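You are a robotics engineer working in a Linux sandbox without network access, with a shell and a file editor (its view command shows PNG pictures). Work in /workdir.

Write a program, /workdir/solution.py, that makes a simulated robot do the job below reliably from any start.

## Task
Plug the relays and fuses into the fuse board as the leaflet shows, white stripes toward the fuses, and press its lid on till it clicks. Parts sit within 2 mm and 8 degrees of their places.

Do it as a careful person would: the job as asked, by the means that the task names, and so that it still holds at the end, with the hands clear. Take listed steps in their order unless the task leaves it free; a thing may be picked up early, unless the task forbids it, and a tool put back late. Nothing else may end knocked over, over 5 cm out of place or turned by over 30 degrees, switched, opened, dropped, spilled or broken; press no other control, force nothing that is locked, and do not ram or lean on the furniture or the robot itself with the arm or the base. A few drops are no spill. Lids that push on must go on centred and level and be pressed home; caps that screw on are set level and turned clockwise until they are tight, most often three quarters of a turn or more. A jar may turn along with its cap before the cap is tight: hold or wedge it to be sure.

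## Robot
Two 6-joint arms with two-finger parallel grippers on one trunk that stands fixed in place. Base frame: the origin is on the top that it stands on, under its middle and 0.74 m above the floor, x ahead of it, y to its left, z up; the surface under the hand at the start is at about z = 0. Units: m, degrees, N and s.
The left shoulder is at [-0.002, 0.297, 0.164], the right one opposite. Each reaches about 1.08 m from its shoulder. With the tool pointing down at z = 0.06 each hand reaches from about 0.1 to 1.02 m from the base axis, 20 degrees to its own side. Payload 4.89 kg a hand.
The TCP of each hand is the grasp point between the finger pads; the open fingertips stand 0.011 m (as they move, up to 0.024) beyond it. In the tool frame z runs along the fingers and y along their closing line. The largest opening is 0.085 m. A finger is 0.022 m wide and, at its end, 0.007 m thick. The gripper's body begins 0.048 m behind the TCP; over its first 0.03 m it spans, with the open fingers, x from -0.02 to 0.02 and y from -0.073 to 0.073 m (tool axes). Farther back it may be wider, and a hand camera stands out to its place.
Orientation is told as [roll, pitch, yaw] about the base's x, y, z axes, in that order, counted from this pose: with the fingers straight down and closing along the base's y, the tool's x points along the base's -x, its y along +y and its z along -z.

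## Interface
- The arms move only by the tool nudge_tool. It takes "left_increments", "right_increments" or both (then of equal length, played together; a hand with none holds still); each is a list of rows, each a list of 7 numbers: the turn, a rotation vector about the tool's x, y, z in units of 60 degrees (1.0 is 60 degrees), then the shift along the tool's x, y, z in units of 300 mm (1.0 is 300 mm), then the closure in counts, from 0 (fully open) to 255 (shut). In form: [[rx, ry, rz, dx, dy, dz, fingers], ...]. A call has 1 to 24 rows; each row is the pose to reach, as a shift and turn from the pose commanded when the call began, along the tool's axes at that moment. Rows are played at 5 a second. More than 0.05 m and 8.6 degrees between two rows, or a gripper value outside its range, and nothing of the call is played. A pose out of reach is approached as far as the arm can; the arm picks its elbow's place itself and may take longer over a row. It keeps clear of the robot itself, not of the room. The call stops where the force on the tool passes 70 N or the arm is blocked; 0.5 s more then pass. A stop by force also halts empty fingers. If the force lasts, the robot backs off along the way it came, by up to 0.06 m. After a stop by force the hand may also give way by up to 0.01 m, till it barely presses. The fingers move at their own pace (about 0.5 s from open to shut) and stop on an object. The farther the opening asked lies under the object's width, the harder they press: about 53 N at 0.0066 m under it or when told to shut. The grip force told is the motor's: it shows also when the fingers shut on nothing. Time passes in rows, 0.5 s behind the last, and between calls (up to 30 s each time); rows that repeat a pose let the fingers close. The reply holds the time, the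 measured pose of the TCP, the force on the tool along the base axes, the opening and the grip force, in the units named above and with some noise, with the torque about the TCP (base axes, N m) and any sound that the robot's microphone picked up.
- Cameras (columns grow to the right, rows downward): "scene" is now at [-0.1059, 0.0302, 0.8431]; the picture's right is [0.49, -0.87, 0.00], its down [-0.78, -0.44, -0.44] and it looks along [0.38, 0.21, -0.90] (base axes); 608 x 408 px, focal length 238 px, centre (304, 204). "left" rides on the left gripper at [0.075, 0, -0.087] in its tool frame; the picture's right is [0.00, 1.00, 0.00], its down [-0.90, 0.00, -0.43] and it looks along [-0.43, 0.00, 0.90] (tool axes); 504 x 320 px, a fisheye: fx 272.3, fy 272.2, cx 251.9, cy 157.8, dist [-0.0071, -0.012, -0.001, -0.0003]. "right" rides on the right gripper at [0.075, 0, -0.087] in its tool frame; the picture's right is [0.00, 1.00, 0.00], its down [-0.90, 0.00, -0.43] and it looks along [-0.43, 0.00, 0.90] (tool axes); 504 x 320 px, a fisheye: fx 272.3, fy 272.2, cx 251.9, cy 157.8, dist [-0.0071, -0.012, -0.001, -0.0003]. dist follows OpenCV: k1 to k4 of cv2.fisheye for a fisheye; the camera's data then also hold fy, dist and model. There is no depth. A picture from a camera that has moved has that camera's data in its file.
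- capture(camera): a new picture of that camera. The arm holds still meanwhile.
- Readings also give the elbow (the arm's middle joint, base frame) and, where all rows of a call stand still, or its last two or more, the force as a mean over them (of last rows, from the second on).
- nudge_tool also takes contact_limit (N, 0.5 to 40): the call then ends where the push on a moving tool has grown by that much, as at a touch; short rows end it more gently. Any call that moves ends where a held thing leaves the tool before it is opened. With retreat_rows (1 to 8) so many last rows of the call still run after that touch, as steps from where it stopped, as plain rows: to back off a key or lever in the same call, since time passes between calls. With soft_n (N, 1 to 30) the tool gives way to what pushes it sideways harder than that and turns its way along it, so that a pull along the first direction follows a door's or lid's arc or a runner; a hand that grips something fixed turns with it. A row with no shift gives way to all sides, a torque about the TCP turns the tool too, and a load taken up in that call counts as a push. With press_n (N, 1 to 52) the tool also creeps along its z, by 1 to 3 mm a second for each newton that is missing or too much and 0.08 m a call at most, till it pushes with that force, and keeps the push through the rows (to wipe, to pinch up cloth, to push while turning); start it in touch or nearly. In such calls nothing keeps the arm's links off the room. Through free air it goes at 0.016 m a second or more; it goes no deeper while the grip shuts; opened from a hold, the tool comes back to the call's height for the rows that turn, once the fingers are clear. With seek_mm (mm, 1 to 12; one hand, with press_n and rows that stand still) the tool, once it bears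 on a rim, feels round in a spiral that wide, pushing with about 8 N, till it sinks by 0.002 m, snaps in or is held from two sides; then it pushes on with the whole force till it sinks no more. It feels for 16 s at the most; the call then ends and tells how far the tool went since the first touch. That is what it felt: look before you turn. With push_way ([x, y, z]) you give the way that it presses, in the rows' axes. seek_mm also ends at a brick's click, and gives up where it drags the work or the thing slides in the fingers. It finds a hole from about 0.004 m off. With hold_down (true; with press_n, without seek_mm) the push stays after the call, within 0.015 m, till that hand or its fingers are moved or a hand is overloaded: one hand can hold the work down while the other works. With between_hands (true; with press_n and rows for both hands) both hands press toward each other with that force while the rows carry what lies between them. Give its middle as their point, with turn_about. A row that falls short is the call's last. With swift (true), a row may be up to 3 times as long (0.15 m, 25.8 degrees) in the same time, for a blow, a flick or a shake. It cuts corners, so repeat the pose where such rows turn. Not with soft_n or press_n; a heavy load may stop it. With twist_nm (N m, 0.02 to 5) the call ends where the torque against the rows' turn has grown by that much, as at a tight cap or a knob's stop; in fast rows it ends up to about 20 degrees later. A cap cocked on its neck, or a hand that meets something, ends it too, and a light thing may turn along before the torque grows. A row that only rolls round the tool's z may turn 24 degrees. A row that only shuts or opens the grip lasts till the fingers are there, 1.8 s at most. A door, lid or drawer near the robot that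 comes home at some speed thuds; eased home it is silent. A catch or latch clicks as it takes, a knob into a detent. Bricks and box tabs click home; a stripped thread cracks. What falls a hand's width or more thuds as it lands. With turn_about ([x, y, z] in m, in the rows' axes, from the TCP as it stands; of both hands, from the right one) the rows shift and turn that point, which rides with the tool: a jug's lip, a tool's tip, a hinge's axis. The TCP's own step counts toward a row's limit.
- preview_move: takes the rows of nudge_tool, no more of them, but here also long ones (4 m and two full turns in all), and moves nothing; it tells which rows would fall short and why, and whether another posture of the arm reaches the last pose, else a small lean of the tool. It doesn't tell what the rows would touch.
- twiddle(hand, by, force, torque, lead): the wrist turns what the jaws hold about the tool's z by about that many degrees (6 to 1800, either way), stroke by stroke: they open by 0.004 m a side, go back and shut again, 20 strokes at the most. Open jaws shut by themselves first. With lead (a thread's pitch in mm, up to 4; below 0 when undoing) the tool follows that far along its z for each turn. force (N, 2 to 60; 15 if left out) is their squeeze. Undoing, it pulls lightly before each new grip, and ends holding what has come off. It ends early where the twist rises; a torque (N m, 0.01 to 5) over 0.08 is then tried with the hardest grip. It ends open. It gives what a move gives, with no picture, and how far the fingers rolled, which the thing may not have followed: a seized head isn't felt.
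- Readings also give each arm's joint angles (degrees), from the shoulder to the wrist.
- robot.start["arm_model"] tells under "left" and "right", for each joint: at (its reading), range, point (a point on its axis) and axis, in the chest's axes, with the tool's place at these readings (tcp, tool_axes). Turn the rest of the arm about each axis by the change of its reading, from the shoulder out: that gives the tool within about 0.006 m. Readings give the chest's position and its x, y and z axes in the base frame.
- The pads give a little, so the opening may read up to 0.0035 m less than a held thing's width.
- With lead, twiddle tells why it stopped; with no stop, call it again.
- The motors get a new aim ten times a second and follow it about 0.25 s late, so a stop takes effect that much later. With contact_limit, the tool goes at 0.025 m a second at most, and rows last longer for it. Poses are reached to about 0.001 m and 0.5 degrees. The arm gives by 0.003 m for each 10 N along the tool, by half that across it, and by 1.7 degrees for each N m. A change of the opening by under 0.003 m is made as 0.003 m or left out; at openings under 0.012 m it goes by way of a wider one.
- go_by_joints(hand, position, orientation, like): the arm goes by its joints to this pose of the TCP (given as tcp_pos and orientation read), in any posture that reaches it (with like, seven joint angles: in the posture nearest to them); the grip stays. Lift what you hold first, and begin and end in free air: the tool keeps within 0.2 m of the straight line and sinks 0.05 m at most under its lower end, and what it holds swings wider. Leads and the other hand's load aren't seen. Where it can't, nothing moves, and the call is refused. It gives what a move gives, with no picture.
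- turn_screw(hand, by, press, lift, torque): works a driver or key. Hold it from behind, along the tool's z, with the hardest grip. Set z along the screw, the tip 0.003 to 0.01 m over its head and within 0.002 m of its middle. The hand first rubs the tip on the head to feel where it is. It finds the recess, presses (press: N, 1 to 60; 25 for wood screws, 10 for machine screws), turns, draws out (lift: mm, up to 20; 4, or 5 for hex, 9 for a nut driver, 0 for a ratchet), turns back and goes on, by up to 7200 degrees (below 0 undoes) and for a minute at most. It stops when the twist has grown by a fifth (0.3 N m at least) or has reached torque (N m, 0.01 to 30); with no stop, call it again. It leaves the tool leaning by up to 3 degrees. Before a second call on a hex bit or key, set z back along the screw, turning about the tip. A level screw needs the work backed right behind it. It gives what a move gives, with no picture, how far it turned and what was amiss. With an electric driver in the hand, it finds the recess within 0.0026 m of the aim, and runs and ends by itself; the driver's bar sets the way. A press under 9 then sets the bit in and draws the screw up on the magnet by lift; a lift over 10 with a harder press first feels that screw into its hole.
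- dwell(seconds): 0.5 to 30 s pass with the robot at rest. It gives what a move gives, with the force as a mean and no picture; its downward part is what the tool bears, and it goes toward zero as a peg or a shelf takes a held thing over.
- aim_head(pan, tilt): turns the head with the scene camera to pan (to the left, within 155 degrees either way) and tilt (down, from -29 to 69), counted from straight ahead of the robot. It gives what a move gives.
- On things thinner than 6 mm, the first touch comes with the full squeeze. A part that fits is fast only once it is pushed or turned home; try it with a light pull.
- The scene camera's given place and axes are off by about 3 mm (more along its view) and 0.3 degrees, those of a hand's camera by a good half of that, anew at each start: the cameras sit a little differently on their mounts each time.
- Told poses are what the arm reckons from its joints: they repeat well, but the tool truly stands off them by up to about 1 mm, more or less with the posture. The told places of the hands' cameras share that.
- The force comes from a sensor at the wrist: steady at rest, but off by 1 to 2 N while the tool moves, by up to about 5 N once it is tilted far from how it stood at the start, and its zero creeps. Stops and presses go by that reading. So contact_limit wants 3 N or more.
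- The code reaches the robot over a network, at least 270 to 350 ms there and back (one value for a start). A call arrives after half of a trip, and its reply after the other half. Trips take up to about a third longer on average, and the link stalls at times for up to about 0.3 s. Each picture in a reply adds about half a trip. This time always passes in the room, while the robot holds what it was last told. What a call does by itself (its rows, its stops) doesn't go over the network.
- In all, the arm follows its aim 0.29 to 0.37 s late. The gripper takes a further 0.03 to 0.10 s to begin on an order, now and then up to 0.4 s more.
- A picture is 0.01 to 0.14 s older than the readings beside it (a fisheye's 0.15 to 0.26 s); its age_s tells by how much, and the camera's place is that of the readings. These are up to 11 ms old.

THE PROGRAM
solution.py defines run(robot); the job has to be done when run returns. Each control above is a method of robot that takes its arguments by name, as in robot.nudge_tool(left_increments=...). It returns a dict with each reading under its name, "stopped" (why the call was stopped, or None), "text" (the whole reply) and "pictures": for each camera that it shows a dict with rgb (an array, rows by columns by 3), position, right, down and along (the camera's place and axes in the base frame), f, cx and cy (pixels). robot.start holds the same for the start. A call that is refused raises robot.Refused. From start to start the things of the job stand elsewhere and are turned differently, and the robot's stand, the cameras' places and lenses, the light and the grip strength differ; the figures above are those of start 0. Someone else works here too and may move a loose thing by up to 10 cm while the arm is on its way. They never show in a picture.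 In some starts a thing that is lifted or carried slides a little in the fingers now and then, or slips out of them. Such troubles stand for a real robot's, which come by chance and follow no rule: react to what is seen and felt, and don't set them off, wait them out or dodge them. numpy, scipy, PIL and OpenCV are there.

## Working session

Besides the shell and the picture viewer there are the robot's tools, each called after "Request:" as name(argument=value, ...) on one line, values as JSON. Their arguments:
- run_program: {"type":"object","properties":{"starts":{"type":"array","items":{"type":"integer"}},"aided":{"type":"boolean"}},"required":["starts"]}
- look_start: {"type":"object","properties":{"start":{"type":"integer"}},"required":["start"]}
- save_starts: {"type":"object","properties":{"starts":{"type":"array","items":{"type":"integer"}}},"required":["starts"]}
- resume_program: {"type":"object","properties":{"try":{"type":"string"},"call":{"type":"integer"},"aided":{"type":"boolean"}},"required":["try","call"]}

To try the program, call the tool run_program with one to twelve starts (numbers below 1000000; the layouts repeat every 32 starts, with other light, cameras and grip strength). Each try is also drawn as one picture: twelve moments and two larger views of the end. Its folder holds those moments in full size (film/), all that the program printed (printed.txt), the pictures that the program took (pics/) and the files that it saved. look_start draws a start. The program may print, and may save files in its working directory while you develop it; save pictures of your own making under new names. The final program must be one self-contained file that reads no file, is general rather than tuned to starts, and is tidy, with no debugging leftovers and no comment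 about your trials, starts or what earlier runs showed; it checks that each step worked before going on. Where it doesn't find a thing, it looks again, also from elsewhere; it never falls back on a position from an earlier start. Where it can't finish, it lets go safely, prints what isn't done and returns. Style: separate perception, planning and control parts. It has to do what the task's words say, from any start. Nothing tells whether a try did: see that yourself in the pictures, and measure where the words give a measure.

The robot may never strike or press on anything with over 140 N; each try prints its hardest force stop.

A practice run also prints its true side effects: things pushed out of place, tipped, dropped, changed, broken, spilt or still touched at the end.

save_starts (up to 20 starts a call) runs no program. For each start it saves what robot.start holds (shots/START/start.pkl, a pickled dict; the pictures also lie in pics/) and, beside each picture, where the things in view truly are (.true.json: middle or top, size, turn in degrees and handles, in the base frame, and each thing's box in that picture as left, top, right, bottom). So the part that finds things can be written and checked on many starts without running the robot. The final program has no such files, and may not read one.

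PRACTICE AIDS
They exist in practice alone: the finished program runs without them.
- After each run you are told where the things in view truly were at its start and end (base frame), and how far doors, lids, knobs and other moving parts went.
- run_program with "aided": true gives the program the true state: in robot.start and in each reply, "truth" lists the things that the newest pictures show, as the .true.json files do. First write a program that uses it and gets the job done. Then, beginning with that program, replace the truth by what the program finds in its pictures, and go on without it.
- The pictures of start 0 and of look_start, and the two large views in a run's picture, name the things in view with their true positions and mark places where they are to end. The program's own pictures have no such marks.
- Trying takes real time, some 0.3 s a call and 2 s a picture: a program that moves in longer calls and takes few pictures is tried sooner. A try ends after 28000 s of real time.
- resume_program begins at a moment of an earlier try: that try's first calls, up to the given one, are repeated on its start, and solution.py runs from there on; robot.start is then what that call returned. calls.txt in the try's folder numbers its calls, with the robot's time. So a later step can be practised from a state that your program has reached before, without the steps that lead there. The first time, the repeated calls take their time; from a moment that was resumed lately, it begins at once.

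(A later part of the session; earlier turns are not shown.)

```bash
cd /workdir && cat src/50_plan.py src/60_arm.py
```

```text
# ----------------------------------------------------------------------------
# Planning: the arm's kinematics, clearances, routes and grips
# ----------------------------------------------------------------------------

READY = np.array([50.0, 0, 100, 100, 90, 50])
CRUISE = 0.085
MAST_FOOT = Box(np.eye(4), np.array([-0.05, -0.03, 0]), np.array([0.08, 0.03, 0.115]))


class Chain:
    """One arm's six joints, as the robot describes them."""

    def __init__(self, start, side):
        model = {key: np.array(value, float) for key, value in start["arm_model"][side].items()}
        chest = pose_of(start["chest position"], np.transpose(start["chest axes"]))
        self.used = model["axis"].any(1)
        self.zero, self.range = model["at"][self.used], model["range"][self.used]
        self.points = carry(chest, model["point"][self.used])
        self.axes = unit(model["axis"][self.used] @ chest[:3, :3].T)
        self.home = chest @ pose_of(model["tcp"], Rotation.from_matrix(model["tool_axes"].T).as_matrix())

    def links(self, angles):
        """The tool's pose, and a point on each joint's axis and its direction."""
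        motion, points, axes = np.eye(4), [], []
        for point, axis, angle in zip(self.points, self.axes, angles - self.zero):
            points.append(carry(motion, point))
            axes.append(motion[:3, :3] @ axis)
            motion = motion @ shifted(*point) @ turned(*axis * angle) @ shifted(*-point)
        return motion @ self.home, np.array(points), np.array(axes)

    def solve(self, pose, angles=READY):
        """The angles that give this pose with the elbow up and the wrist unflipped, or None."""
        for _ in range(40):
            tool, points, axes = self.links(angles)
            miss = np.r_[pose[:3, 3] - tool[:3, 3], cv2.Rodrigues(pose[:3, :3] @ tool[:3, :3].T)[0].ravel()]
            if np.abs(miss).max() < 1e-4:
                angles = np.r_[angles[:5], (angles[5] + 180) % 360 - 180]
                within = np.all((angles > self.range[:, 0] + 4) & (angles < self.range[:, 1] - 4))
                return angles if within and 15 < angles[4] < 165 else None
            slopes = np.vstack([np.cross(axes, tool[:3, 3] - points).T, axes.T])
            change = np.degrees(np.linalg.solve(slopes.T @ slopes + 1e-5 * np.eye(6), slopes.T @ miss))
            angles = angles + change * min(1, 20 / np.abs(change).max())
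        return None

    def path(self, start, end, fineness=1):
        """Angles on the way from start to end, near enough to each other for a row each."""
        count = 1
        while True:
            steps = np.linspace(start, end, count + 1)
            poses = [self.links(angles)[0] for angles in steps]
            if all(rows_between(a, b, fineness) == 1 for a, b in zip(poses, poses[1:])):
                return list(steps[1:])
            count += 1 + count // 4

    def spheres(self, angles):
        """Middles and radii of spheres that hold the arm's links, the hand's body and its camera."""
        tool, (_, shoulder, elbow, wrist, bend, flange), _ = self.links(angles)
        across = unit(bend - wrist)
        limbs = [(shoulder, elbow + 0.13 * across, 0.06), (elbow + 0.13 * across, elbow, 0.06), (elbow, wrist, 0.045),
                 (wrist - 0.015 * across, bend, 0.043), (bend, flange, 0.043),
                 (flange, carry(tool, (0, 0, -0.115)), 0.042),
                 (carry(tool, (0.03, 0, -0.12)), carry(tool, (0.075, 0, -0.1)), 0.027)]
        return (np.vstack([np.linspace(a, b, 8) for a, b, _ in limbs]), np.repeat([r for _, _, r in limbs], 8))


def rows_between(a, b, fineness=1):
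    distance, angle = gap_between(a, b)
    return max(1, math.ceil(fineness * max(distance / 0.045, angle / 8)))


def straight(start, end, count):
    """Poses on the straight line from start to end."""
    step = step_between(start, end)
    return [start @ stepped(step * share) for share in np.arange(1, count + 1) / count]


def hand_points(opening, load=None):
    """Points that fill the fingers and the part they hold, in the tool's axes."""
    points = [box.points(0.006 if index < 4 else 0.016) for index, box in enumerate(finger_boxes(opening))]
    if load is not None:
        points.append(Box(load.pose, load.shape.low - load.shape.pins * UP, load.shape.high).points(0.015))
    return np.vstack(points)


def clearances(chain, angles, hand, obstacles):
    """How far the arm at these angles, with these points of its hand, keeps off the bench and each box."""
    points, radii = chain.spheres(angles)
    points = np.vstack([points, carry(chain.links(angles)[0], hand)])
    radii = np.r_[radii, np.zeros(len(hand))]
    return np.array([(points[:, 2] - radii).min()] + [(box.distance(points) - radii).min() for box in obstacles])


def is_clear(chain, angles, hand, obstacles, least=0.0):
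    return angles is not None and (clearances(chain, angles, hand, obstacles) > least).all()


def lifted(pose, hand):
    """The pose, raised till the hand and its load are above all that lies on the bench."""
    return shifted(z=max(0, CRUISE - carry(pose, hand)[:, 2].min())) @ pose


def detours(start, end, rise):
    """Poses above the middle of the bench by way of which to go from start to end, the shortest way first."""
    height = max(start[2, 3], end[2, 3]) + rise
    places = grid_of((0.1, -0.18, height), (0.28, 0.24, height), 0.06)
    lengths = np.linalg.norm(places - start[:3, 3], axis=1) + np.linalg.norm(places - end[:3, 3], axis=1)
    turns = [straight(start, end, 2)[0], end, start]
    return [pose_of(place, turn[:3, :3]) for place in places[lengths.argsort()[:16]] for turn in turns]


def routes(chain, start, goal, hand, obstacles):
    """Clear paths of poses from start to goal: up, across and down; the direct one, then ever higher detours."""
    above = lifted(start, hand), lifted(goal, hand)
    ends = [chain.solve(pose) for pose in (start, *above, goal)]
    if any(angles is None for angles in ends):
        return
    least = np.minimum(clearances(chain, ends[0], hand, obstacles) - 2 * MM, 0)

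    def along(stops, fineness=1):
        return [angles for a, b in zip(stops, stops[1:]) if np.abs(a - b).max() > 0.05
                for angles in chain.path(a, b, fineness)]

    def passes(stops):
        return all(is_clear(chain, angles, hand, obstacles, least) for angles in stops) and all(
            is_clear(chain, angles, hand, obstacles, least) for angles in along(stops, 2))

    if not (passes(ends[:2]) and passes(ends[2:])):
        return
    for rise in (None, 0.0, 0.07, 0.16):
        ways = [[]] if rise is None else ([chain.solve(pose)] for pose in detours(*above, rise))
        way = next((way for way in ways if passes([ends[1], *way, ends[2]])), None)
        if way is not None:
            yield [chain.links(angles)[0] for angles in along(ends[:2] + way + ends[2:])][:-1] + [goal]


def hold_on(shape, lean, side):
    """The tool's pose on a part: across its x, leaning about it, with the camera on the one side."""
    floor = {RELAY: 8 * MM, LARGE_FUSE: 5 * MM, SMALL_FUSE: 2.5 * MM, HANDLE: 3 * MM}[shape]
    aside = np.clip(lean / 30, -1, 1) * max(0, 8 * MM - shape.width / 2)
    tool = (shifted(z=(floor + shape.height) / 2) @ turned(x=lean) @ shifted(y=aside)
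            @ turned(z=90 * side) @ pose_of(axes=FINGERS_DOWN))
    lowest = carry(tool, [(x, 0, fingertip(shape.length)) for x in (-0.011, 0.011)])[:, 2].min()
    return tool @ shifted(z=(floor - lowest) / tool[2, 2])


def holds_on(part, base):
    """Ways to hold a standing part, the best first: upright, with the camera toward the arm's base."""
    shape, seat = (HANDLE, shifted(z=LID.height)) if part.shape == LID else (part.shape, np.eye(4))
    near = -1 if carry(inverse(part.pose), base)[1] > 0 else 1
    ways = sorted(itertools.product((0, 8, -8, 16, -16, 24, -24, 32, -32), (near, -near)),
                  key=lambda way: abs(way[0]) + 28 * (way[1] != near))
    return [seat @ hold_on(shape, lean, side) for lean, side in ways]


def view_pose(point, yaw, distance, lean=0.0):
    """The tool's pose from which its camera sees this point well, from about this far under the TCP."""
    return shifted(*point) @ turned(z=yaw) @ pose_of(axes=FINGERS_DOWN) @ turned(y=lean) @ shifted(-0.015, 0, -distance)


def views_of(point, yaws, distance):
    """Poses from which to look at a point, the best first."""
    return [view_pose(point, yaw, distance + extra, lean)
            for extra in (0, 0.04) for lean in (0, 15, -15, 28, -28) for yaw in yaws]



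class World:
    """What is known to stand where."""

    def __init__(self):
        self.poses = {}
        self.loose = []
        self.seated = []

    def pose_of(self, thing):
        if thing not in self.poses:
            raise Trouble("it is nowhere to be seen")
        return self.poses[thing]

    def seat(self, part):
        """Notes that the part is home."""
        if part.shape == LID:
            self.poses[LID] = part.pose
        else:
            self.seated.append(part)

    def screens(self, but=None):
        """Boxes round the relays and fuses."""
        return [part.box().grown(MM) for part in self.loose + self.seated if part is not but]

    def obstacles(self, but=None):
        """Boxes round all that the arm has to keep off, but for one part."""
        slope = LEAFLET_FACE[3] - LEAFLET_FACE[0]
        face = shifted(LEAFLET_FACE[0, 0]) @ turned(y=np.degrees(np.arctan2(slope[0], slope[2])))
        here = np.eye(4)
        boxes = {BOARD: [BOARD.box(here)], WALL: [Box(here, (-2, -1, -1), (2, 0.005, 2))],
                 LEAFLET: [Box(face, (0, -0.21, 0), (0.1, 0.21, np.linalg.norm(slope))).grown(0.015)],
                 LID: [LID.box(here).grown(0.004), HANDLE.box(shifted(z=LID.height)).grown(0.006)],
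                 **{block: [block.shape.box(here)] for block in BLOCKS}}
        skipped = None if but is None else but.shape
        return [MAST_FOOT, *self.screens(but)] + [
            box.at(pose) for thing, pose in self.poses.items() if thing != skipped for box in boxes[thing]]

# ----------------------------------------------------------------------------
# Control: one arm
# ----------------------------------------------------------------------------

WIDE_OPEN = 0.085
GIVE = 0.37 * MM
FOLDED = np.array([50.0, 0, 25, 25, 90, 50])
PARKED = np.array([90.0, 0, 25, 25, 90, 90])


class Arm:
    """Moves one arm, and keeps what is known of it: its readings, its aim, its load and its camera."""

    def __init__(self, robot, side):
        self.robot, self.side = robot, side
        self.chain = Chain(robot.start, side)
        self.base = self.chain.points[0]
        self.inward = 90 if side == "right" else -90
        self.read(robot.start)
        self.aim, self.closure = self.pose, 0.0
        self.load, self.origin, self.clicked = None, None, False
        self.mount = inverse(self.pose) @ View(robot.start["pictures"][side]).pose
        self.board = None

    def read(self, reply):
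        turn = Rotation.from_euler("xyz", reply[self.side + "_orientation"], degrees=True)
        self.pose = pose_of(reply[self.side + "_tcp_pos"], turn.as_matrix() @ FINGERS_DOWN)
        self.angles = np.array(reply[self.side + "_joint angles"])[self.chain.used]
        self.force = np.array(reply.get(self.side + "_mean force", reply[self.side + "_wrist_force"]))
        self.opening = reply[self.side + "_gripper_width"]

    @property
    def height(self):
        return self.pose[2, 3]

    def rows(self, poses):
        steps = [step_between(self.aim, pose) for pose in poses]
        return {self.side + "_increments": [[*map(float, np.r_[step[3:] / 60, step[:3] / 0.3]), self.closure]
                                            for step in steps]}

    def play(self, poses, **options):
        """Plays one call's rows and gives the reply."""
        try:
            reply = self.robot.nudge_tool(**self.rows(poses), **options)
        except self.robot.Refused as refusal:
            raise Trouble(f"a move was refused: {refusal}") from refusal
        self.read(reply)
        self.clicked |= any(line.startswith("heard") and ("snap" in line or "click" in line)
                            for line in reply["text"].splitlines())
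        self.aim = self.pose if reply["stopped"] or "press_n" in options else poses[-1]
        return reply

    def follow(self, poses, **options):
        """Goes along the poses through free air and comes to rest."""
        poses = poses + poses[-1:] * 2
        for first in range(0, len(poses), 24):
            stopped = self.play(poses[first:first + 24], **options)["stopped"]
            distance, angle = gap_between(self.aim, self.pose)
            if stopped or distance > 0.006 or angle > 2:
                self.aim = self.pose
                raise Trouble(f"the {self.side} arm did not get there: {stopped or 'it fell short'}")
        self.aim = self.aim @ stepped(0.3 * step_between(self.aim, self.pose))

    def slide(self, goal, pace=0.045, **options):
        """Goes straight to the goal, by at most `pace` a row."""
        count = max(rows_between(self.aim, goal), math.ceil(gap_between(self.aim, goal)[0] / pace))
        self.follow(straight(self.aim, goal, count), **options)

    def rise(self, height, pace=0.045):
        self.slide(shifted(z=height) @ self.aim, pace)

    def settle(self, goal, **options):
        """Goes to the goal and takes out what is left of the miss across."""
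        self.slide(goal, **options)
        for _ in range(2):
            miss = goal[:3, 3] - self.pose[:3, 3]
            trace("settle", miss * 1e3)
            if np.abs(miss[:2]).max() < 0.65 * MM:
                break
            self.play([shifted(*0.7 * miss[:2]) @ self.aim] * 2)

    def swing(self, *stops):
        """Goes through these joint angles."""
        stops = [self.chain.solve(self.aim, self.angles), *stops]
        self.follow([self.chain.links(angles)[0] for a, b in zip(stops, stops[1:]) for angles in self.chain.path(a, b)])

    def reaches(self, poses):
        """Whether the robot expects to get along these poses without meeting itself."""
        some = poses[::-1][::math.ceil(len(poses) / 24)][::-1]
        try:
            return "every row is in reach" in self.robot.preview_move(**self.rows(some))["text"]
        except self.robot.Refused:
            return False

    def set_opening(self, opening):
        closure = float(np.clip(255 * (1 - opening / WIDE_OPEN), 0, 255))
        if closure != self.closure:
            self.closure = closure
            self.play([self.aim] * 3)

    def holds(self):
        return self.closure == 255 and self.opening > 0.003

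    def look(self):
        """A picture from the hand's camera, in which the fingers screen what is behind them."""
        picture = self.robot.capture(camera=self.side)["pictures"][self.side]
        return View(picture, self.pose @ self.mount,
                    [box.grown(MM).at(self.pose) for box in finger_boxes(self.opening)])

    def stow(self):
        """From its start pose, folds the arm away over the things on the bench."""
        self.rise(max(0, 0.42 - self.aim[2, 3]))
        self.swing(np.r_[self.angles[0], FOLDED[1:5], self.angles[0]], PARKED)

    def push(self, height, force=0.0):
        """Bears down so as to press with this force if the tool comes to a stop at this height."""
        below = shifted(z=height - force * GIVE - self.aim[2, 3]) @ self.aim
        self.play(straight(self.aim, below, math.ceil(gap_between(self.aim, below)[0] / 0.002 + 1e-6)) + [below] * 2)
        trace("push", round(force), round((self.height - height) * 1e3, 1), self.force, self.clicked)

    def lower(self):
        """Goes down till the load bears on something."""
        if self.force[2] < 4:
            self.play(straight(self.aim, shifted(z=-min(self.height, 0.4)) @ self.aim, 12), contact_limit=4)
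        self.ease()

    def seek(self, force):
        """Feels round for the hole on whose rim the load bears, and pushes it in."""
        self.ease()
        reply = self.play([self.aim] * 2, press_n=force, seek_mm=4, push_way=list(map(float, -UP @ self.aim[:3, :3])))
        trace("seek", self.pose[:3, 3] * 1e3, self.force, self.clicked)

    def ease(self):
        """Takes the push off."""
        self.play([shifted(z=self.height - self.aim[2, 3]) @ self.aim] * 3)

    def stands_pull(self):
        """Whether the load stays put under a light pull."""
        height = self.height
        self.push(height, -5)
        fast = self.height - height < 0.8 * MM
        self.ease()
        return fast
```

```bash
cd /workdir && cat src/70_job.py; cat dev/tail.py; cat dev/rep.sh
```

```text
# ----------------------------------------------------------------------------
# Control: getting about, looking, taking and setting down
# ----------------------------------------------------------------------------

class Hands:
    """The two arms, of which one works while the other stays parked."""

    def __init__(self, robot, world):
        self.world = world
        self.arms = {side: Arm(robot, side) for side in ("left", "right")}
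        self.arm = None

    def route(self, goal, opening, then=(), but=None):
        """A clear path for the working arm to the goal, from which it also reaches `then`; or None."""
        arm = self.arm
        paths = routes(arm.chain, arm.aim, goal, hand_points(opening, arm.load), self.world.obstacles(but))
        return next((path for path in paths if arm.reaches(path + list(then))), None)

    def travel(self, goal):
        path = self.route(goal, self.arm.opening, but=self.arm.load)
        if path is None:
            raise Trouble("there is no clear way for the arm")
        self.arm.follow(path)

    def park(self):
        if self.arm is not None:
            self.travel(self.arm.chain.links(READY)[0])
            self.arm.swing(FOLDED, PARKED)
            self.arm = None

    def use(self, side):
        if self.arm is not self.arms[side]:
            self.park()
            self.arm = self.arms[side]
            self.arm.swing(FOLDED, READY)

    def look_from(self, poses):
        """A picture from the first of these poses that the arm can get to, or None."""
        for pose in poses:
            path = self.route(pose, self.arm.opening)
            if path is not None:
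                self.arm.follow(path)
                return self.arm.look()
        return None

    def look_around(self, point, stations):
        """Pictures of a point from stations, each a turn from the arm's inward yaw and a distance."""
        self.arm.set_opening(WIDE_OPEN)
        views = [self.look_from(views_of(point, self.arm.inward + turn + np.array([0, 20, -20]), distance))
                 for turn, distance in stations]
        if not any(views):
            raise OutOfReach("the arm can't get to where it would look from")
        return [view for view in views if view is not None]

    def sight(self, part, rise=0.0):
        """The part's exact pose, if it shows where it should be or up to `rise` above; else None."""
        views = self.look_around(carry(part.pose, part.shape.height * UP), [(-25, 0.08), (25, 0.07)])
        return measure([view.behind(self.world.screens()) for view in views], part, MM, rise)

    def look_down(self):
        """A picture of the whole bench, from high above it."""
        arm = self.arm
        arm.set_opening(WIDE_OPEN)
        self.travel(pose_of((0.34, arm.base[1] / 4, 0.68), FINGERS_DOWN) @ turned(z=90) @ inverse(arm.mount))
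        return arm.look()

    def grip(self, part, seat):
        """Grips a standing part in a way that also lets the arm set it down on the seat."""
        arm = self.arm
        grip = HANDLE if part.shape == LID else part.shape
        opening, above = grip.length + 0.012, shifted(z=grip.height + 0.006)
        obstacles = self.world.obstacles(but=part)
        for hold in holds_on(part, arm.base):
            ends = [(part.pose @ hold, opening), (seat @ hold, grip.length + 0.008)]
            if all(is_clear(arm.chain, arm.chain.solve(pose), hand_points(width), obstacles) for pose, width in ends):
                path = self.route(above @ part.pose @ hold, max(opening, arm.opening), [part.pose @ hold])
                if path is not None:
                    break
        else:
            raise OutOfReach("the arm can't get a grip on it")
        trace("hold", part.colour, tilt_of(hold @ pose_of(axes=FINGERS_DOWN)), yaw_of(hold @ pose_of(axes=FINGERS_DOWN)))
        arm.set_opening(opening)
        arm.follow(path)
        pose = measure([arm.look().behind(self.world.screens(but=part))], part, 4 * MM)
        if pose is None:
            raise Trouble("it is no longer where it was")
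        part.pose = pose
        if gap_between(arm.aim, above @ pose @ hold)[0] > 0.002:
            arm.slide(above @ pose @ hold)
        arm.settle(pose @ hold, contact_limit=6)
        miss = step_between(inverse(hold), inverse(arm.pose) @ pose)
        arm.set_opening(0)
        if abs(arm.opening - grip.length) > 0.002:
            raise Trouble("the fingers did not close on it")
        arm.load, arm.origin = replace(part, pose=inverse(hold) @ stepped(miss * [0, 1, 1, 1, 0, 0])), pose
        self.world.loose = [other for other in self.world.loose if other is not part]

    def bring_over(self, seat, clearance):
        """Lifts the load, carries it to above the seat and looks whether it slid. Gives the tool's pose for seating it."""
        arm = self.arm
        arm.rise(arm.load.shape.pins + 0.008, pace=0.005)
        self.travel(shifted(z=clearance) @ seat @ inverse(arm.load.pose))
        if not arm.holds():
            raise Trouble("it slipped out of the fingers")
        pose = arm.pose @ arm.load.pose
        arm.load.pose = inverse(arm.pose) @ shifted(z=-slide_of(arm.look(), replace(arm.load, pose=pose))) @ pose
        return seat @ inverse(arm.load.pose)

    def enter(self, goal, depth, force):
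        """Sets the load into an opening of this depth. Only where it is in does it give way to a push."""
        arm = self.arm
        rim = goal[2, 3] + depth
        arm.settle(shifted(z=depth + 0.002) @ goal, pace=0.008)
        arm.push(rim, 12)
        touch = arm.height

        def entered():
            return arm.clicked or touch - arm.height > 0.9 * MM or rim - arm.height > 3.8 * MM

        if not entered():
            arm.push(touch, 22)
        if not entered():
            arm.seek(force)
        if not entered():
            raise Trouble("it does not find its way in")

    def press_home(self, goal):
        arm = self.arm
        for force in (18, 28, 38, 48, 56):
            was_clicked = arm.clicked
            if was_clicked and arm.height - goal[2, 3] < 0.6 * MM:
                break
            arm.push(goal[2, 3], force)
            if was_clicked or arm.force[2] > 50:
                break
        arm.ease()
        if not arm.clicked and not (arm.height - goal[2, 3] < MM and arm.stands_pull()):
            raise Trouble("it does not click home")

    def let_go(self, pose):
        """Opens the fingers and draws them off the load, which stays at this pose. Gives it as a part."""
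        arm = self.arm
        part, arm.load = replace(arm.load, pose=pose), None
        arm.set_opening(arm.opening + 0.008)
        arm.rise(0.03, pace=0.01)
        return part

    def plug(self, socket):
        """Pushes the load home in the socket, lets go of it and checks that it sits there. Gives it as a part."""
        arm, seat = self.arm, self.arm.board @ socket.place
        arm.clicked, goal = False, seat @ inverse(arm.load.pose)
        if gap_between(arm.pose, goal)[0] > socket.depth - MM:
            goal = self.bring_over(seat, socket.depth + (0.035 if socket.shape == LID else 0.012))
            self.enter(goal, socket.depth, 45 if socket.shape in (RELAY, LID) else 31)
        self.press_home(goal)
        part = self.let_go(seat)
        if measure([arm.look().behind(self.world.screens())], part, MM) is None and self.sight(part) is None:
            raise Trouble("it does not show in its place")
        return part

    def put_back(self, seat):
        """Sets the load down in a pocket or on the bench."""
        arm, shape = self.arm, self.arm.load.shape
        arm.clicked, goal = False, self.bring_over(seat, shape.pins + 0.012)
        if shape.pins:
            self.enter(goal, shape.pins, 12)
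        arm.push(goal[2, 3], 2)
        arm.ease()
        self.let_go(seat)

    def clear(self):
        """After a trouble: puts back what is still held, and draws the fingers off whatever they were at.

        What has once failed to go back is lowered onto whatever is under it.
        """
        arm = self.arm
        if arm is None:
            return
        arm.aim = arm.pose
        if arm.load is not None and arm.holds():
            origin, arm.origin = arm.origin, None
            if origin is not None:
                self.put_back(origin)
            else:
                arm.lower()
        arm.load = None
        if arm.height < 0.12:
            arm.set_opening(arm.opening + 0.006)
            arm.rise(0.04, pace=0.01)


# ----------------------------------------------------------------------------
# The job
# ----------------------------------------------------------------------------

HEAD_AIMS = ((0, 69), (20, 62), (-20, 62))
TURNS_BY_TRY = (0, 0, 60, -60, 0)


class Job:
    def __init__(self, robot):
        self.robot = robot
        self.world = World()
        self.hands = Hands(robot, self.world)
        self.scene_error = np.eye(4)
        self.muddled, self.tries = False, 0

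    def overview(self, source):
        """A view of the whole bench: from the head at an aim, or from high up with the camera of one side's hand."""
        if source in self.hands.arms:
            self.hands.use(source)
            return self.hands.look_down()
        self.hands.park()
        self.robot.aim_head(pan=source[0], tilt=source[1])
        view = View(self.robot.capture(camera="scene")["pictures"]["scene"])
        view.pose = inverse(self.scene_error) @ view.pose
        return view

    def survey(self):
        """Finds the large things, from one place after the other. Each further try begins elsewhere."""
        sources, found, poses = HEAD_AIMS + tuple(self.hands.arms), {}, self.world.poses
        bases = [shifted(*arm.base) for arm in self.hands.arms.values()]
        for source in sources[self.tries:] + sources[:self.tries]:
            found = find_things(self.overview(source), bases, poses.get(BOARD), source in HEAD_AIMS) | found
            poses.update(found)
            if all(thing in found for thing in (BOARD, LID, *BLOCKS)) and LEAFLET in poses:
                break
        self.world.loose = []

    def measure_board(self):
        """Finds the board's slots with the working arm's camera, and how far off the scene camera is."""
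        arm, poses = self.hands.arm, self.world.poses
        board = self.world.pose_of(BOARD)
        views = self.hands.look_around(carry(board, BOARD.height * UP),
                                       [(-2 * arm.inward, 0.08), (-arm.inward, 0.08), (0, 0.1), (0, 0.05)])
        top, correction, support = calibrate([view.behind(self.world.screens()) for view in views], board)
        if support < 0.75:
            del poses[BOARD]
            raise Trouble("the board's slots don't show where they should")
        arm.board, arm.mount = top, arm.mount @ correction
        error = shifted(*board[:2, 3] - top[:2, 3])
        self.scene_error = error @ self.scene_error
        poses.update({thing: inverse(error) @ pose for thing, pose in poses.items()})
        poses[BOARD] = top @ shifted(z=-BOARD.height)

    def with_either_arm(self, pose, step):
        """Does a step at this pose with the arm that reaches across to it, or else with the other."""
        sides = ("right", "left") if pose[1, 3] > 0 else ("left", "right")
        for side in sides:
            self.hands.use(side)
            if self.hands.arm.board is None:
                self.measure_board()
            try:
                return step()
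            except OutOfReach:
                if side == sides[-1]:
                    raise

    def look_at(self, thing, height, model):
        """Measures a block or the lid with a hand camera, and gives the pictures."""
        pose, turn = self.world.pose_of(thing), TURNS_BY_TRY[self.tries]
        views = self.with_either_arm(pose, lambda: self.hands.look_around(
            carry(self.world.poses[thing], height * UP), [(turn - 25, 0.12), (turn + 25, 0.1)]))
        fit = fit_outline(views, model, self.world.poses[thing])
        trace("locate", fit.pose[:2, 3] * 1e3, yaw_of(fit.pose), fit.support)
        if fit.support < 0.5:
            raise Trouble("it is no longer where it was")
        self.world.poses[thing] = fit.pose
        return views

    def find_in_block(self, socket):
        """A part for this socket, from those that stand in its block."""
        world, block = self.world, next(block for block in BLOCKS if socket in block.sockets)
        if not any(part.suits(socket) for part in world.loose):
            views = self.look_at(block, block.shape.height, outline_model(block.shape))
            world.loose = [part for part in read_pockets(views, block, world.poses[block]) if part is not None]
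            trace("parts", [(p.colour, round(p.shape.length * 1e3), round(yaw_of(p.pose))) for p in world.loose])
        part = next((part for part in world.loose if part.suits(socket)), None)
        if part is None:
            raise Trouble("it is not in its block")
        return part

    def find_lid(self):
        self.look_at(LID, LID.height, lid_model)
        return Part(LID, LID_SOCKET.colour, self.world.poses[LID])

    def find_in_socket(self, socket):
        """The part that an earlier try left standing in this socket, or None."""
        def step():
            seat = self.hands.arm.board @ socket.place
            return self.hands.sight(Part(socket.shape, socket.colour, seat), socket.depth)

        pose = self.with_either_arm(self.world.pose_of(BOARD), step) if self.tries else None
        return None if pose is None else Part(socket.shape, socket.colour, pose)

    def fill(self, socket):
        """Finds the socket's part, takes it there and pushes it home."""
        def grip():
            seat = self.hands.arm.board @ socket.place
            if not part.shape.keyed and part.pose[:3, 0] @ seat[:3, 0] < 0:
                part.pose = part.pose @ turned(z=180)
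            self.hands.grip(part, seat)

        part = self.find_in_socket(socket) or (self.find_lid() if socket.shape == LID else self.find_in_block(socket))
        self.with_either_arm(part.pose, grip)
        self.world.seat(self.hands.plug(socket))

    def attempt(self, name, step, *arguments):
        """Does a step. After a trouble it frees the hand, looks anew at the bench and tries again."""
        trace("step", name)
        for self.tries in range(len(TURNS_BY_TRY)):
            try:
                if self.muddled:
                    self.hands.clear()
                    self.survey()
                    self.muddled = False
                step(*arguments)
                return True
            except Trouble as trouble:
                trace("TROUBLE", trouble)
                self.muddled, reason = True, trouble
        print(f"Not done: {name} ({reason}).")
        return False

    def begin(self):
        for arm in self.hands.arms.values():
            arm.stow()

    def run(self):
        if not self.attempt("the job", self.begin):
            return
        filled = []
        for sockets in (RELAY_SOCKETS, FUSE_SOCKETS, [LID_SOCKET]):
            if LID_SOCKET in sockets and not all(filled):
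                print("Not done: the lid (parts are missing under it).")
                break
            self.attempt("looking over the bench", self.survey)
            filled += [self.attempt(f"the {socket.name}", self.fill, socket) for socket in sockets]
        self.attempt("parking the arm", self.hands.park)


def run(robot):
    Job(robot).run()


# ---- development harness
import pickle, time, traceback
np.set_printoptions(precision=2, suppress=True, linewidth=200)
_LOG = []
_OUT = []
def trace(*what):
    _OUT.append('[%d] ' % len(_LOG) + ' '.join('%.3f' % w if isinstance(w, (float, np.floating)) and abs(w) > 0.1 else '%.4f' % w if isinstance(w, (float, np.floating)) else str(w) for w in what))
class _Recorder:
    def __init__(self, robot):
        self.robot, self.start, self.Refused = robot, robot.start, robot.Refused
    def __getattr__(self, name):
        def call(**kw):
            began = time.time()
            try:
                reply = getattr(self.robot, name)(**kw)
            except self.Refused as e:
                _LOG.append((name, kw, str(e))); trace('REFUSED', name, str(e)[:200]); raise
            kept = dict(reply, real=time.time() - began, clock=began)
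            if kept.get('pictures'):
                kept['pictures'] = {c: dict(p, rgb=cv2.imencode('.png', p['rgb'])[1]) for c, p in kept['pictures'].items()}
            _LOG.append((name, kw, kept))
            tail = reply['text'].split('head pan')[-1].split('\n')[1:] if 'head pan' in reply['text'] else []
            if reply['stopped'] or (tail and tail != ['heard: snap']): trace('REPLY', name, reply['stopped'], tail)
            return reply
        return call
_run = run
def run(robot):
    began = time.time()
    try:
        _run(_Recorder(robot))
    except Exception:
        _OUT.append(traceback.format_exc()); print(traceback.format_exc()[-300:])
    finally:
        pickle.dump((robot.start, _LOG), open('log.pkl', 'wb'))
        open('trace.txt', 'w').write('\n'.join(_OUT) + '\nreal %.0f s\n' % (time.time() - began))
#!/bin/sh
# summary of a batch's traces
cd /workdir/runs
grep -H -E "TROUBLE|seek \[|REFUSED|Traceback|Error" $1*/trace.txt | sed 's/.trace.txt//' | cut -c1-130
grep -H " slide " $1*/trace.txt | awk '{ if ($3>1.6 || $3<-1.6) printf "%s %s; ", $1, $3 }' | sed 's/.trace.txt//g; s/[0-9]*_start//g'; echo
```

```bash
cd /workdir && cat src/30_fit.py src/35_scene.py
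```

```text
# ----------------------------------------------------------------------------
# Perception: pictures, and fitting the edges of a model to them
# ----------------------------------------------------------------------------

WORK_AREA = Box(np.eye(4), np.array([-0.06, -0.42, 0]), np.array([0.56, 0.42, 0]))


class View:
    """One picture, with its camera's lens and pose."""

    def __init__(self, picture, pose=None, screens=()):
        self.rgb = picture["rgb"].astype(np.float32)
        axes = Rotation.from_matrix(np.column_stack([picture["right"], picture["down"], picture["along"]]))
        self.pose = pose_of(picture["position"], axes.as_matrix()) if pose is None else pose
        self.focal = np.array([picture["f"], picture.get("fy", picture["f"])])
        self.centre = np.array([picture["cx"], picture["cy"]])
        self.bend = np.r_[picture["dist"][::-1], 1.0] if picture.get("model") == "fisheye" else None
        self.screens = list(screens)
        self.tones = self.balanced()

    def balanced(self):
        """The picture's colours as shares of the bench's, which is the palest large thing in the work area."""
        image = cv2.GaussianBlur(self.rgb, (0, 0), 0.7) + 2
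        pixels = grid_of((4, 4), np.subtract(image.shape[1::-1], 5), 4)
        points = self.on_level(pixels, 0.0)
        bench = self.in_sight(points) & (WORK_AREA.distance(points) < MM)
        colours = self.sample(pixels[bench if bench.sum() > 200 else slice(None)][None], image)[0]
        darkest = colours.min(1)
        return image / np.median(colours[darkest >= np.median(darkest)], 0)

    def lens(self, points):
        """Pixels of points that are given in the camera's axes."""
        if self.bend is None:
            return self.centre + self.focal * points[..., :2] / np.maximum(points[..., 2:], 1e-6)
        radius = np.maximum(np.linalg.norm(points[..., :2], axis=-1, keepdims=True), 1e-9)
        angle = np.arctan2(radius, points[..., 2:])
        return self.centre + self.focal * points[..., :2] * angle * np.polyval(self.bend, angle ** 2) / radius

    def pixels(self, points):
        return self.lens(carry(inverse(self.pose), points))

    def rays(self, pixels):
        flat = (np.asarray(pixels, float) - self.centre) / self.focal
        depth = np.ones_like(flat[..., :1])
        if self.bend is not None:
            bent = np.maximum(np.linalg.norm(flat, axis=-1, keepdims=True), 1e-9)
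            angle = bent
            for _ in range(6):
                angle = bent / np.polyval(self.bend, angle ** 2)
            flat, depth = flat * np.sin(angle) / bent, np.cos(angle)
        return unit(np.concatenate([flat, depth], -1)) @ self.pose[:3, :3].T

    def on_level(self, pixels, height):
        """Where the rays of these pixels meet the level plane at this height."""
        rays, eye = self.rays(pixels), self.pose[:3, 3]
        return eye + rays * (height - eye[2]) / np.minimum(rays[..., 2:], -1e-3)

    def inside(self, pixels, margin=2):
        size = np.array(self.rgb.shape[1::-1])
        return np.all((pixels >= margin) & (pixels <= size - 1 - margin), axis=-1)

    def sample(self, pixels, image=None):
        image = self.rgb if image is None else image
        maps = pixels.reshape(len(pixels), -1, 2).astype(np.float32)
        values = cv2.remap(image, maps, None, cv2.INTER_CUBIC, borderMode=cv2.BORDER_REPLICATE)
        return values.reshape(pixels.shape[:-1] + image.shape[2:])

    def in_sight(self, points):
        """Which points lie in the picture and behind none of its screens."""
        free = self.inside(self.pixels(points))
        for box in self.screens:
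            free &= ~box.hides(self.pose[:3, 3], points)
        return free

    def window(self, size):
        """A square of as many pixels as this length covers on the bench below the camera."""
        return np.ones((2 * round(size * self.focal[0] / self.pose[2, 3] / 2) + 1,) * 2)

    def behind(self, boxes):
        """The same view, in which these boxes also hide what lies behind them."""
        view = copy.copy(self)
        view.screens = self.screens + list(boxes)
        return view


@dataclass
class Edges:
    """Points along a model's edges. Brightness, where known, rises along `brighter`."""
    point: np.ndarray
    along: np.ndarray
    brighter: np.ndarray

    def __add__(self, other):
        return Edges(*(np.vstack(pair) for pair in zip(vars(self).values(), vars(other).values())))

    def where(self, keep):
        return Edges(self.point[keep], self.along[keep], self.brighter[keep])

    def at(self, pose):
        return Edges(carry(pose, self.point), self.along @ pose[:3, :3].T, self.brighter @ pose[:3, :3].T)


NO_EDGES = Edges(*np.zeros((3, 0, 3)))


def line_edges(a, b, pitch, spare, brighter=(0, 0, 0)):
    """Edge points from a to b, leaving out `spare` at both ends."""
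    a, b = np.asarray(a, float), np.asarray(b, float)
    length = np.linalg.norm(b - a)
    count = max(1, round((length - 2 * spare) / pitch))
    steps = spare + (length - 2 * spare) * (np.arange(count) + 0.5) / count
    along = np.tile((b - a) / length, (count, 1))
    return Edges(a + steps[:, None] * along, along, np.tile(np.asarray(brighter, float), (count, 1)))


def patch_edges(x, y, length, width, shade, z=0.0, pitch=1.5 * MM):
    """The outline of a level rectangle that is brighter (shade 1) or darker (-1) than its surround."""
    edges, middle = NO_EDGES, np.array([x, y, z])
    half_x, half_y = np.array([length / 2, 0, 0]), np.array([0, width / 2, 0])
    for out, side in ((half_x, half_y), (-half_x, half_y), (half_y, half_x), (-half_y, half_x)):
        edges += line_edges(middle + out - side, middle + out + side, pitch, 0.7 * MM, -shade * unit(out))
    return edges


@dataclass
class Matches:
    """Model points, and the lines in the picture on which they were found."""
    point: np.ndarray
    pixel: np.ndarray
    normal: np.ndarray
    weight: np.ndarray


def normals_of(view, edges):
    """The way across each edge in the picture, and whether it gets brighter (1) or darker (-1) that way."""
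    pixel = view.pixels(edges.point)
    normal = unit(view.pixels(edges.point + MM * edges.along) - pixel)[:, ::-1] * [1, -1]
    return normal, np.sign(np.round(((view.pixels(edges.point + MM * edges.brighter) - pixel) * normal).sum(1), 6))


def match_edges(view, edges, pose, reach):
    """Seeks each edge point across its edge, up to `reach` pixels from where the pose puts it."""
    edges = edges.where(view.in_sight(carry(pose, edges.point)))
    if not len(edges.point):
        return Matches(edges.point, np.zeros((0, 2)), np.zeros((0, 2)), np.zeros(0))
    pixel = view.pixels(carry(pose, edges.point))
    normal, sign = normals_of(view, edges.at(pose))
    tangent = normal[:, ::-1] * [1, -1]
    offsets = np.arange(-reach - 2.5, reach + 2.6, 0.5)
    across = pixel[:, None] + offsets[:, None] * normal[:, None]
    profile = sum(view.sample(across + k * tangent[:, None]) for k in (-1, 0, 1)) / 3
    slope = ndimage.gaussian_filter1d(profile, 1.2, axis=1, order=1)[:, 4:-4] * 2
    offsets = offsets[4:-4]
    strength = np.where(sign[:, None] == 0, np.sqrt((slope ** 2).mean(2)), sign[:, None] * slope[..., 1:].mean(2))
    peak = (strength[:, 1:-1] >= strength[:, :-2]) & (strength[:, 1:-1] > strength[:, 2:])
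    score = peak * np.sqrt(np.maximum(strength[:, 1:-1], 0)) * np.exp(-0.7 * (offsets[1:-1] / reach) ** 2)
    rows, best = np.arange(len(pixel)), score.argmax(1) + 1
    before, top, after = (strength[rows, best + k] for k in (-1, 0, 1))
    found = offsets[best] + 0.25 * np.clip((before - after) / np.minimum(before - 2 * top + after, -1e-6), -1, 1)
    weight = (score.max(1) > 0) * top ** 2 / (top ** 2 + 4.0 ** 2)
    return Matches(edges.point, pixel + found[:, None] * normal, normal, weight)


@dataclass
class Fit:
    step: np.ndarray
    support: float
    count: int
    pose: np.ndarray = None


def fit_step(views, model, seen_as, spread, reaches):
    """Finds the step, of about this spread, that best lays a model's edges on those in the views.

    model(eye) gives the edges that show from that point of the model's frame, and seen_as(step)
    the model's pose in each view's camera. Support is the share of the edges that was found.
    """
    spread, step = np.asarray(spread, float), np.zeros(len(spread))

    def misses(step):
        return np.concatenate([((view.lens(carry(pose, m.point)) - m.pixel) * m.normal).sum(1)
                               for view, pose, m in zip(views, seen_as(step), matches)])

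    for reach in reaches:
        matches = [match_edges(view, model(inverse(pose)[:3, 3]), view.pose @ pose, reach)
                   for view, pose in zip(views, seen_as(step))]
        weight = np.concatenate([m.weight for m in matches])
        for tolerance in (reach, reach / 2, reach / 4, reach / 4):
            miss = misses(step)
            slopes = np.column_stack([(misses(step + 0.01 * row) - miss) / 0.01 for row in np.diag(spread)])
            weighted = slopes.T * weight / (1 + (miss / tolerance) ** 2) ** 2
            step = step - spread * np.linalg.solve(weighted @ slopes + np.eye(len(step)), weighted @ miss + step / spread)
    found = (np.abs(misses(step)) < 0.8) & (weight > 0.2)
    return Fit(step, found.sum() / max(len(found), 1), int(found.sum()))


def fit_pose(views, model, pose, spread, reaches=(5, 3, 2, 1.5)):
    """Refines the pose of a thing that stood still while the views were taken."""
    fit = fit_step(views, model, lambda step: [inverse(view.pose) @ pose @ stepped(step) for view in views],
                   spread, reaches)
    fit.pose = pose @ stepped(fit.step)
    return fit


def level_spread(shift, turn):
    """The spread of a step that keeps a thing level and at its height."""
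    return [shift, shift, 0.01 * MM, 0.01, 0.01, turn]


# ----------------------------------------------------------------------------
# Perception: colours, and where the large things stand in a view of the whole bench
# ----------------------------------------------------------------------------

def evened(view):
    """The view's tones with the slow changes of the light across the bench taken out."""
    light = cv2.morphologyEx(cv2.medianBlur(view.tones.mean(2), 5), cv2.MORPH_CLOSE, view.window(0.18))
    return view.tones / cv2.GaussianBlur(np.maximum(light, 0.6) / 1.03, (0, 0), 15)[..., None]


def likeness(tones, name):
    """How well each tone has this colour, from 0 to 1."""
    hsv = cv2.cvtColor(np.maximum(tones, 1e-3).astype(np.float32), cv2.COLOR_RGB2HSV)
    hsv[..., 0] = (hsv[..., 0] + 60) % 360 - 60
    low, high = np.array(COLOURS[name], np.float32).T
    return np.clip(0.5 + np.minimum(hsv - low, high - hsv) / np.float32([6, 0.1, 0.12]), 0, 1).prod(-1)


def top_points(shape, pitch):
    """Points on a shape's top, a little inside its outline."""
    return grid_of(shape.low + [pitch / 4, pitch / 4, shape.height], shape.high - [pitch / 4, pitch / 4, 0], pitch)


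def loop_points(corners, pitch):
    return np.vstack([line_edges(a, b, pitch, 0).point for a, b in zip(corners, np.roll(corners, -1, 0))])


def ring_points(shape, gap):
    """Points around a shape, at half its height."""
    corners = corners_of(shape.low[:2] - gap, shape.high[:2] + gap)[[0, 1, 3, 2]]
    return loop_points(np.c_[corners, np.full(4, shape.height / 2)], 0.02)


class Sighting(NamedTuple):
    pose: np.ndarray = None
    score: float = 0.0


def sweep(view, probes, turn, taken=()):
    """The pose on the bench at which all the probes read high, if there is one.

    A probe is an image and the points of the thing at which it is read. Yaws up to `turn` are
    tried, and places near the poses in `taken` are left out.
    """
    def best_of(places, yaws):
        readings = [[view.sample(view.pixels(places[:, None] + carry(turned(z=yaw), points)), image).mean(1)
                     for image, points in probes] for yaw in yaws]
        scores = np.maximum(readings, 0).prod(1) ** (1 / len(probes))
        row, column = np.unravel_index(scores.argmax(), scores.shape)
        return places[column], yaws[row], scores.max()

    rows, columns = np.indices(view.rgb.shape[:2])
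    shown = view.in_sight(view.on_level(np.dstack([columns, rows]), 0.0))
    probes = [(image * shown, points) for image, points in probes]
    places = WORK_AREA.points(0.015)
    for pose in taken:
        if pose is not None:
            places = places[np.linalg.norm(places[:, :2] - pose[:2, 3], axis=1) > 0.09]
    place, yaw, _ = best_of(places, np.arange(-turn, turn + 1, 9.0))
    near = np.array([0.016, 0.016, 0])
    place, yaw, score = best_of(grid_of(place - near, place + near, 0.002), yaw + np.arange(-12, 12.1, 1.5))
    trace("sweep", score)
    return Sighting(level_pose(*place, yaw), score) if score > 0.6 else Sighting()


def find_box(view, inside, shape, turn, taken=(), skirt=0.0, marks=()):
    """Sights a box on the bench whose pixels are those of the image `inside`."""
    inside = cv2.GaussianBlur(inside, (0, 0), 2)
    around = ring_points(shape, np.array([0.008 + shape.height / 6, 0.008 + skirt]))
    pose, score = sweep(view, [(inside, top_points(shape, 0.024)), (1 - inside, around), *marks], turn, taken)
    if pose is None:
        return Sighting()
    fit = fit_pose([view], outline_model(shape, 0.006), pose, level_spread(0.003, 3), (3, 2, 1.5))
    trace("box", fit.support)
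    return Sighting(fit.pose, score) if skirt or fit.support > 0.6 else Sighting()


def find_blocks(view, tones, taken):
    """The poses of the two blocks. They look alike, so each is sought first once and the better pair is kept."""
    wood = cv2.morphologyEx(np.clip((tones[..., 0] - tones[..., 2]) / 0.25, 0, 1), cv2.MORPH_CLOSE, view.window(0.035))
    pairs = []
    for first, second in itertools.permutations(BLOCKS):
        one = find_box(view, wood, first.shape, 90, taken)
        pairs.append({first: one, second: find_box(view, wood, second.shape, 90, [*taken, one.pose])})
    best = max(pairs, key=lambda pair: sum(sighting.score for sighting in pair.values()))
    return {block: sighting.pose for block, sighting in best.items()}


def find_leaflet(view, tones):
    """The leaflet's pose, or None. Its paper is a little warmer than the bench."""
    warmth = tones[..., 0] - tones[..., 2]
    paper = np.clip((warmth - 0.015) / 0.05, 0, 1) * (warmth < 0.25)
    middle = LEAFLET_FACE.mean(0)
    margin, around = (loop_points(middle + scale * (LEAFLET_FACE - middle), 0.04) for scale in (0.95, 1.05))
    return sweep(view, [(paper, margin), (1 - paper, around)], 45).pose


def find_wall(view, tones):
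    """The pose of the bench's end on the right, where a wall may stand."""
    points = grid_of((0.28, -0.7, 0), (0.5, -0.4, 0), 0.005)
    seen = view.sample(view.pixels(points)[None], tones)[0]
    pale = seen.min(1) > 0.7 * seen.max(1)
    return shifted(y=-0.4 - 0.3 * pale.mean())


def find_board(view, tones, taken):
    """The board's pose, or None. It is dark, with white labels all over its top."""
    unlabelled = cv2.morphologyEx(tones.max(2), cv2.MORPH_OPEN, view.window(0.021))
    labels = np.clip(cv2.dilate(tones.min(2) - unlabelled, view.window(0.035)) / 0.2, 0, 1)
    return find_box(view, np.clip((0.66 - unlabelled) / 0.12, 0, 1), BOARD, 45, taken, FLANGE,
                    [(labels, top_points(BOARD, 0.03))]).pose


def find_lid(view, tones, taken):
    dark = likeness(tones, "handle")
    handle = (dark + cv2.dilate(dark, view.window(0.014))) / 2, top_points(HANDLE, 0.01) + 0.9 * LID.height * UP
    return find_box(view, likeness(tones, "lid"), LID, 90, taken, marks=[handle]).pose


def find_things(view, bases, board, wide):
    """The poses of the large things that show; of the leaflet and the wall only in a wide view.

    Nothing stands on the arms' bases. The board is bolted down, so its pose is given once it is known.
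    """
    tones = evened(view)
    board = find_board(view, tones, bases) if board is None else board
    taken = [*bases, board]
    things = {BOARD: board, LID: find_lid(view, tones, taken), **find_blocks(view, tones, taken)}
    if wide:
        things |= {LEAFLET: find_leaflet(view, tones), WALL: find_wall(view, tones)}
    return {thing: pose for thing, pose in things.items() if pose is not None}
```

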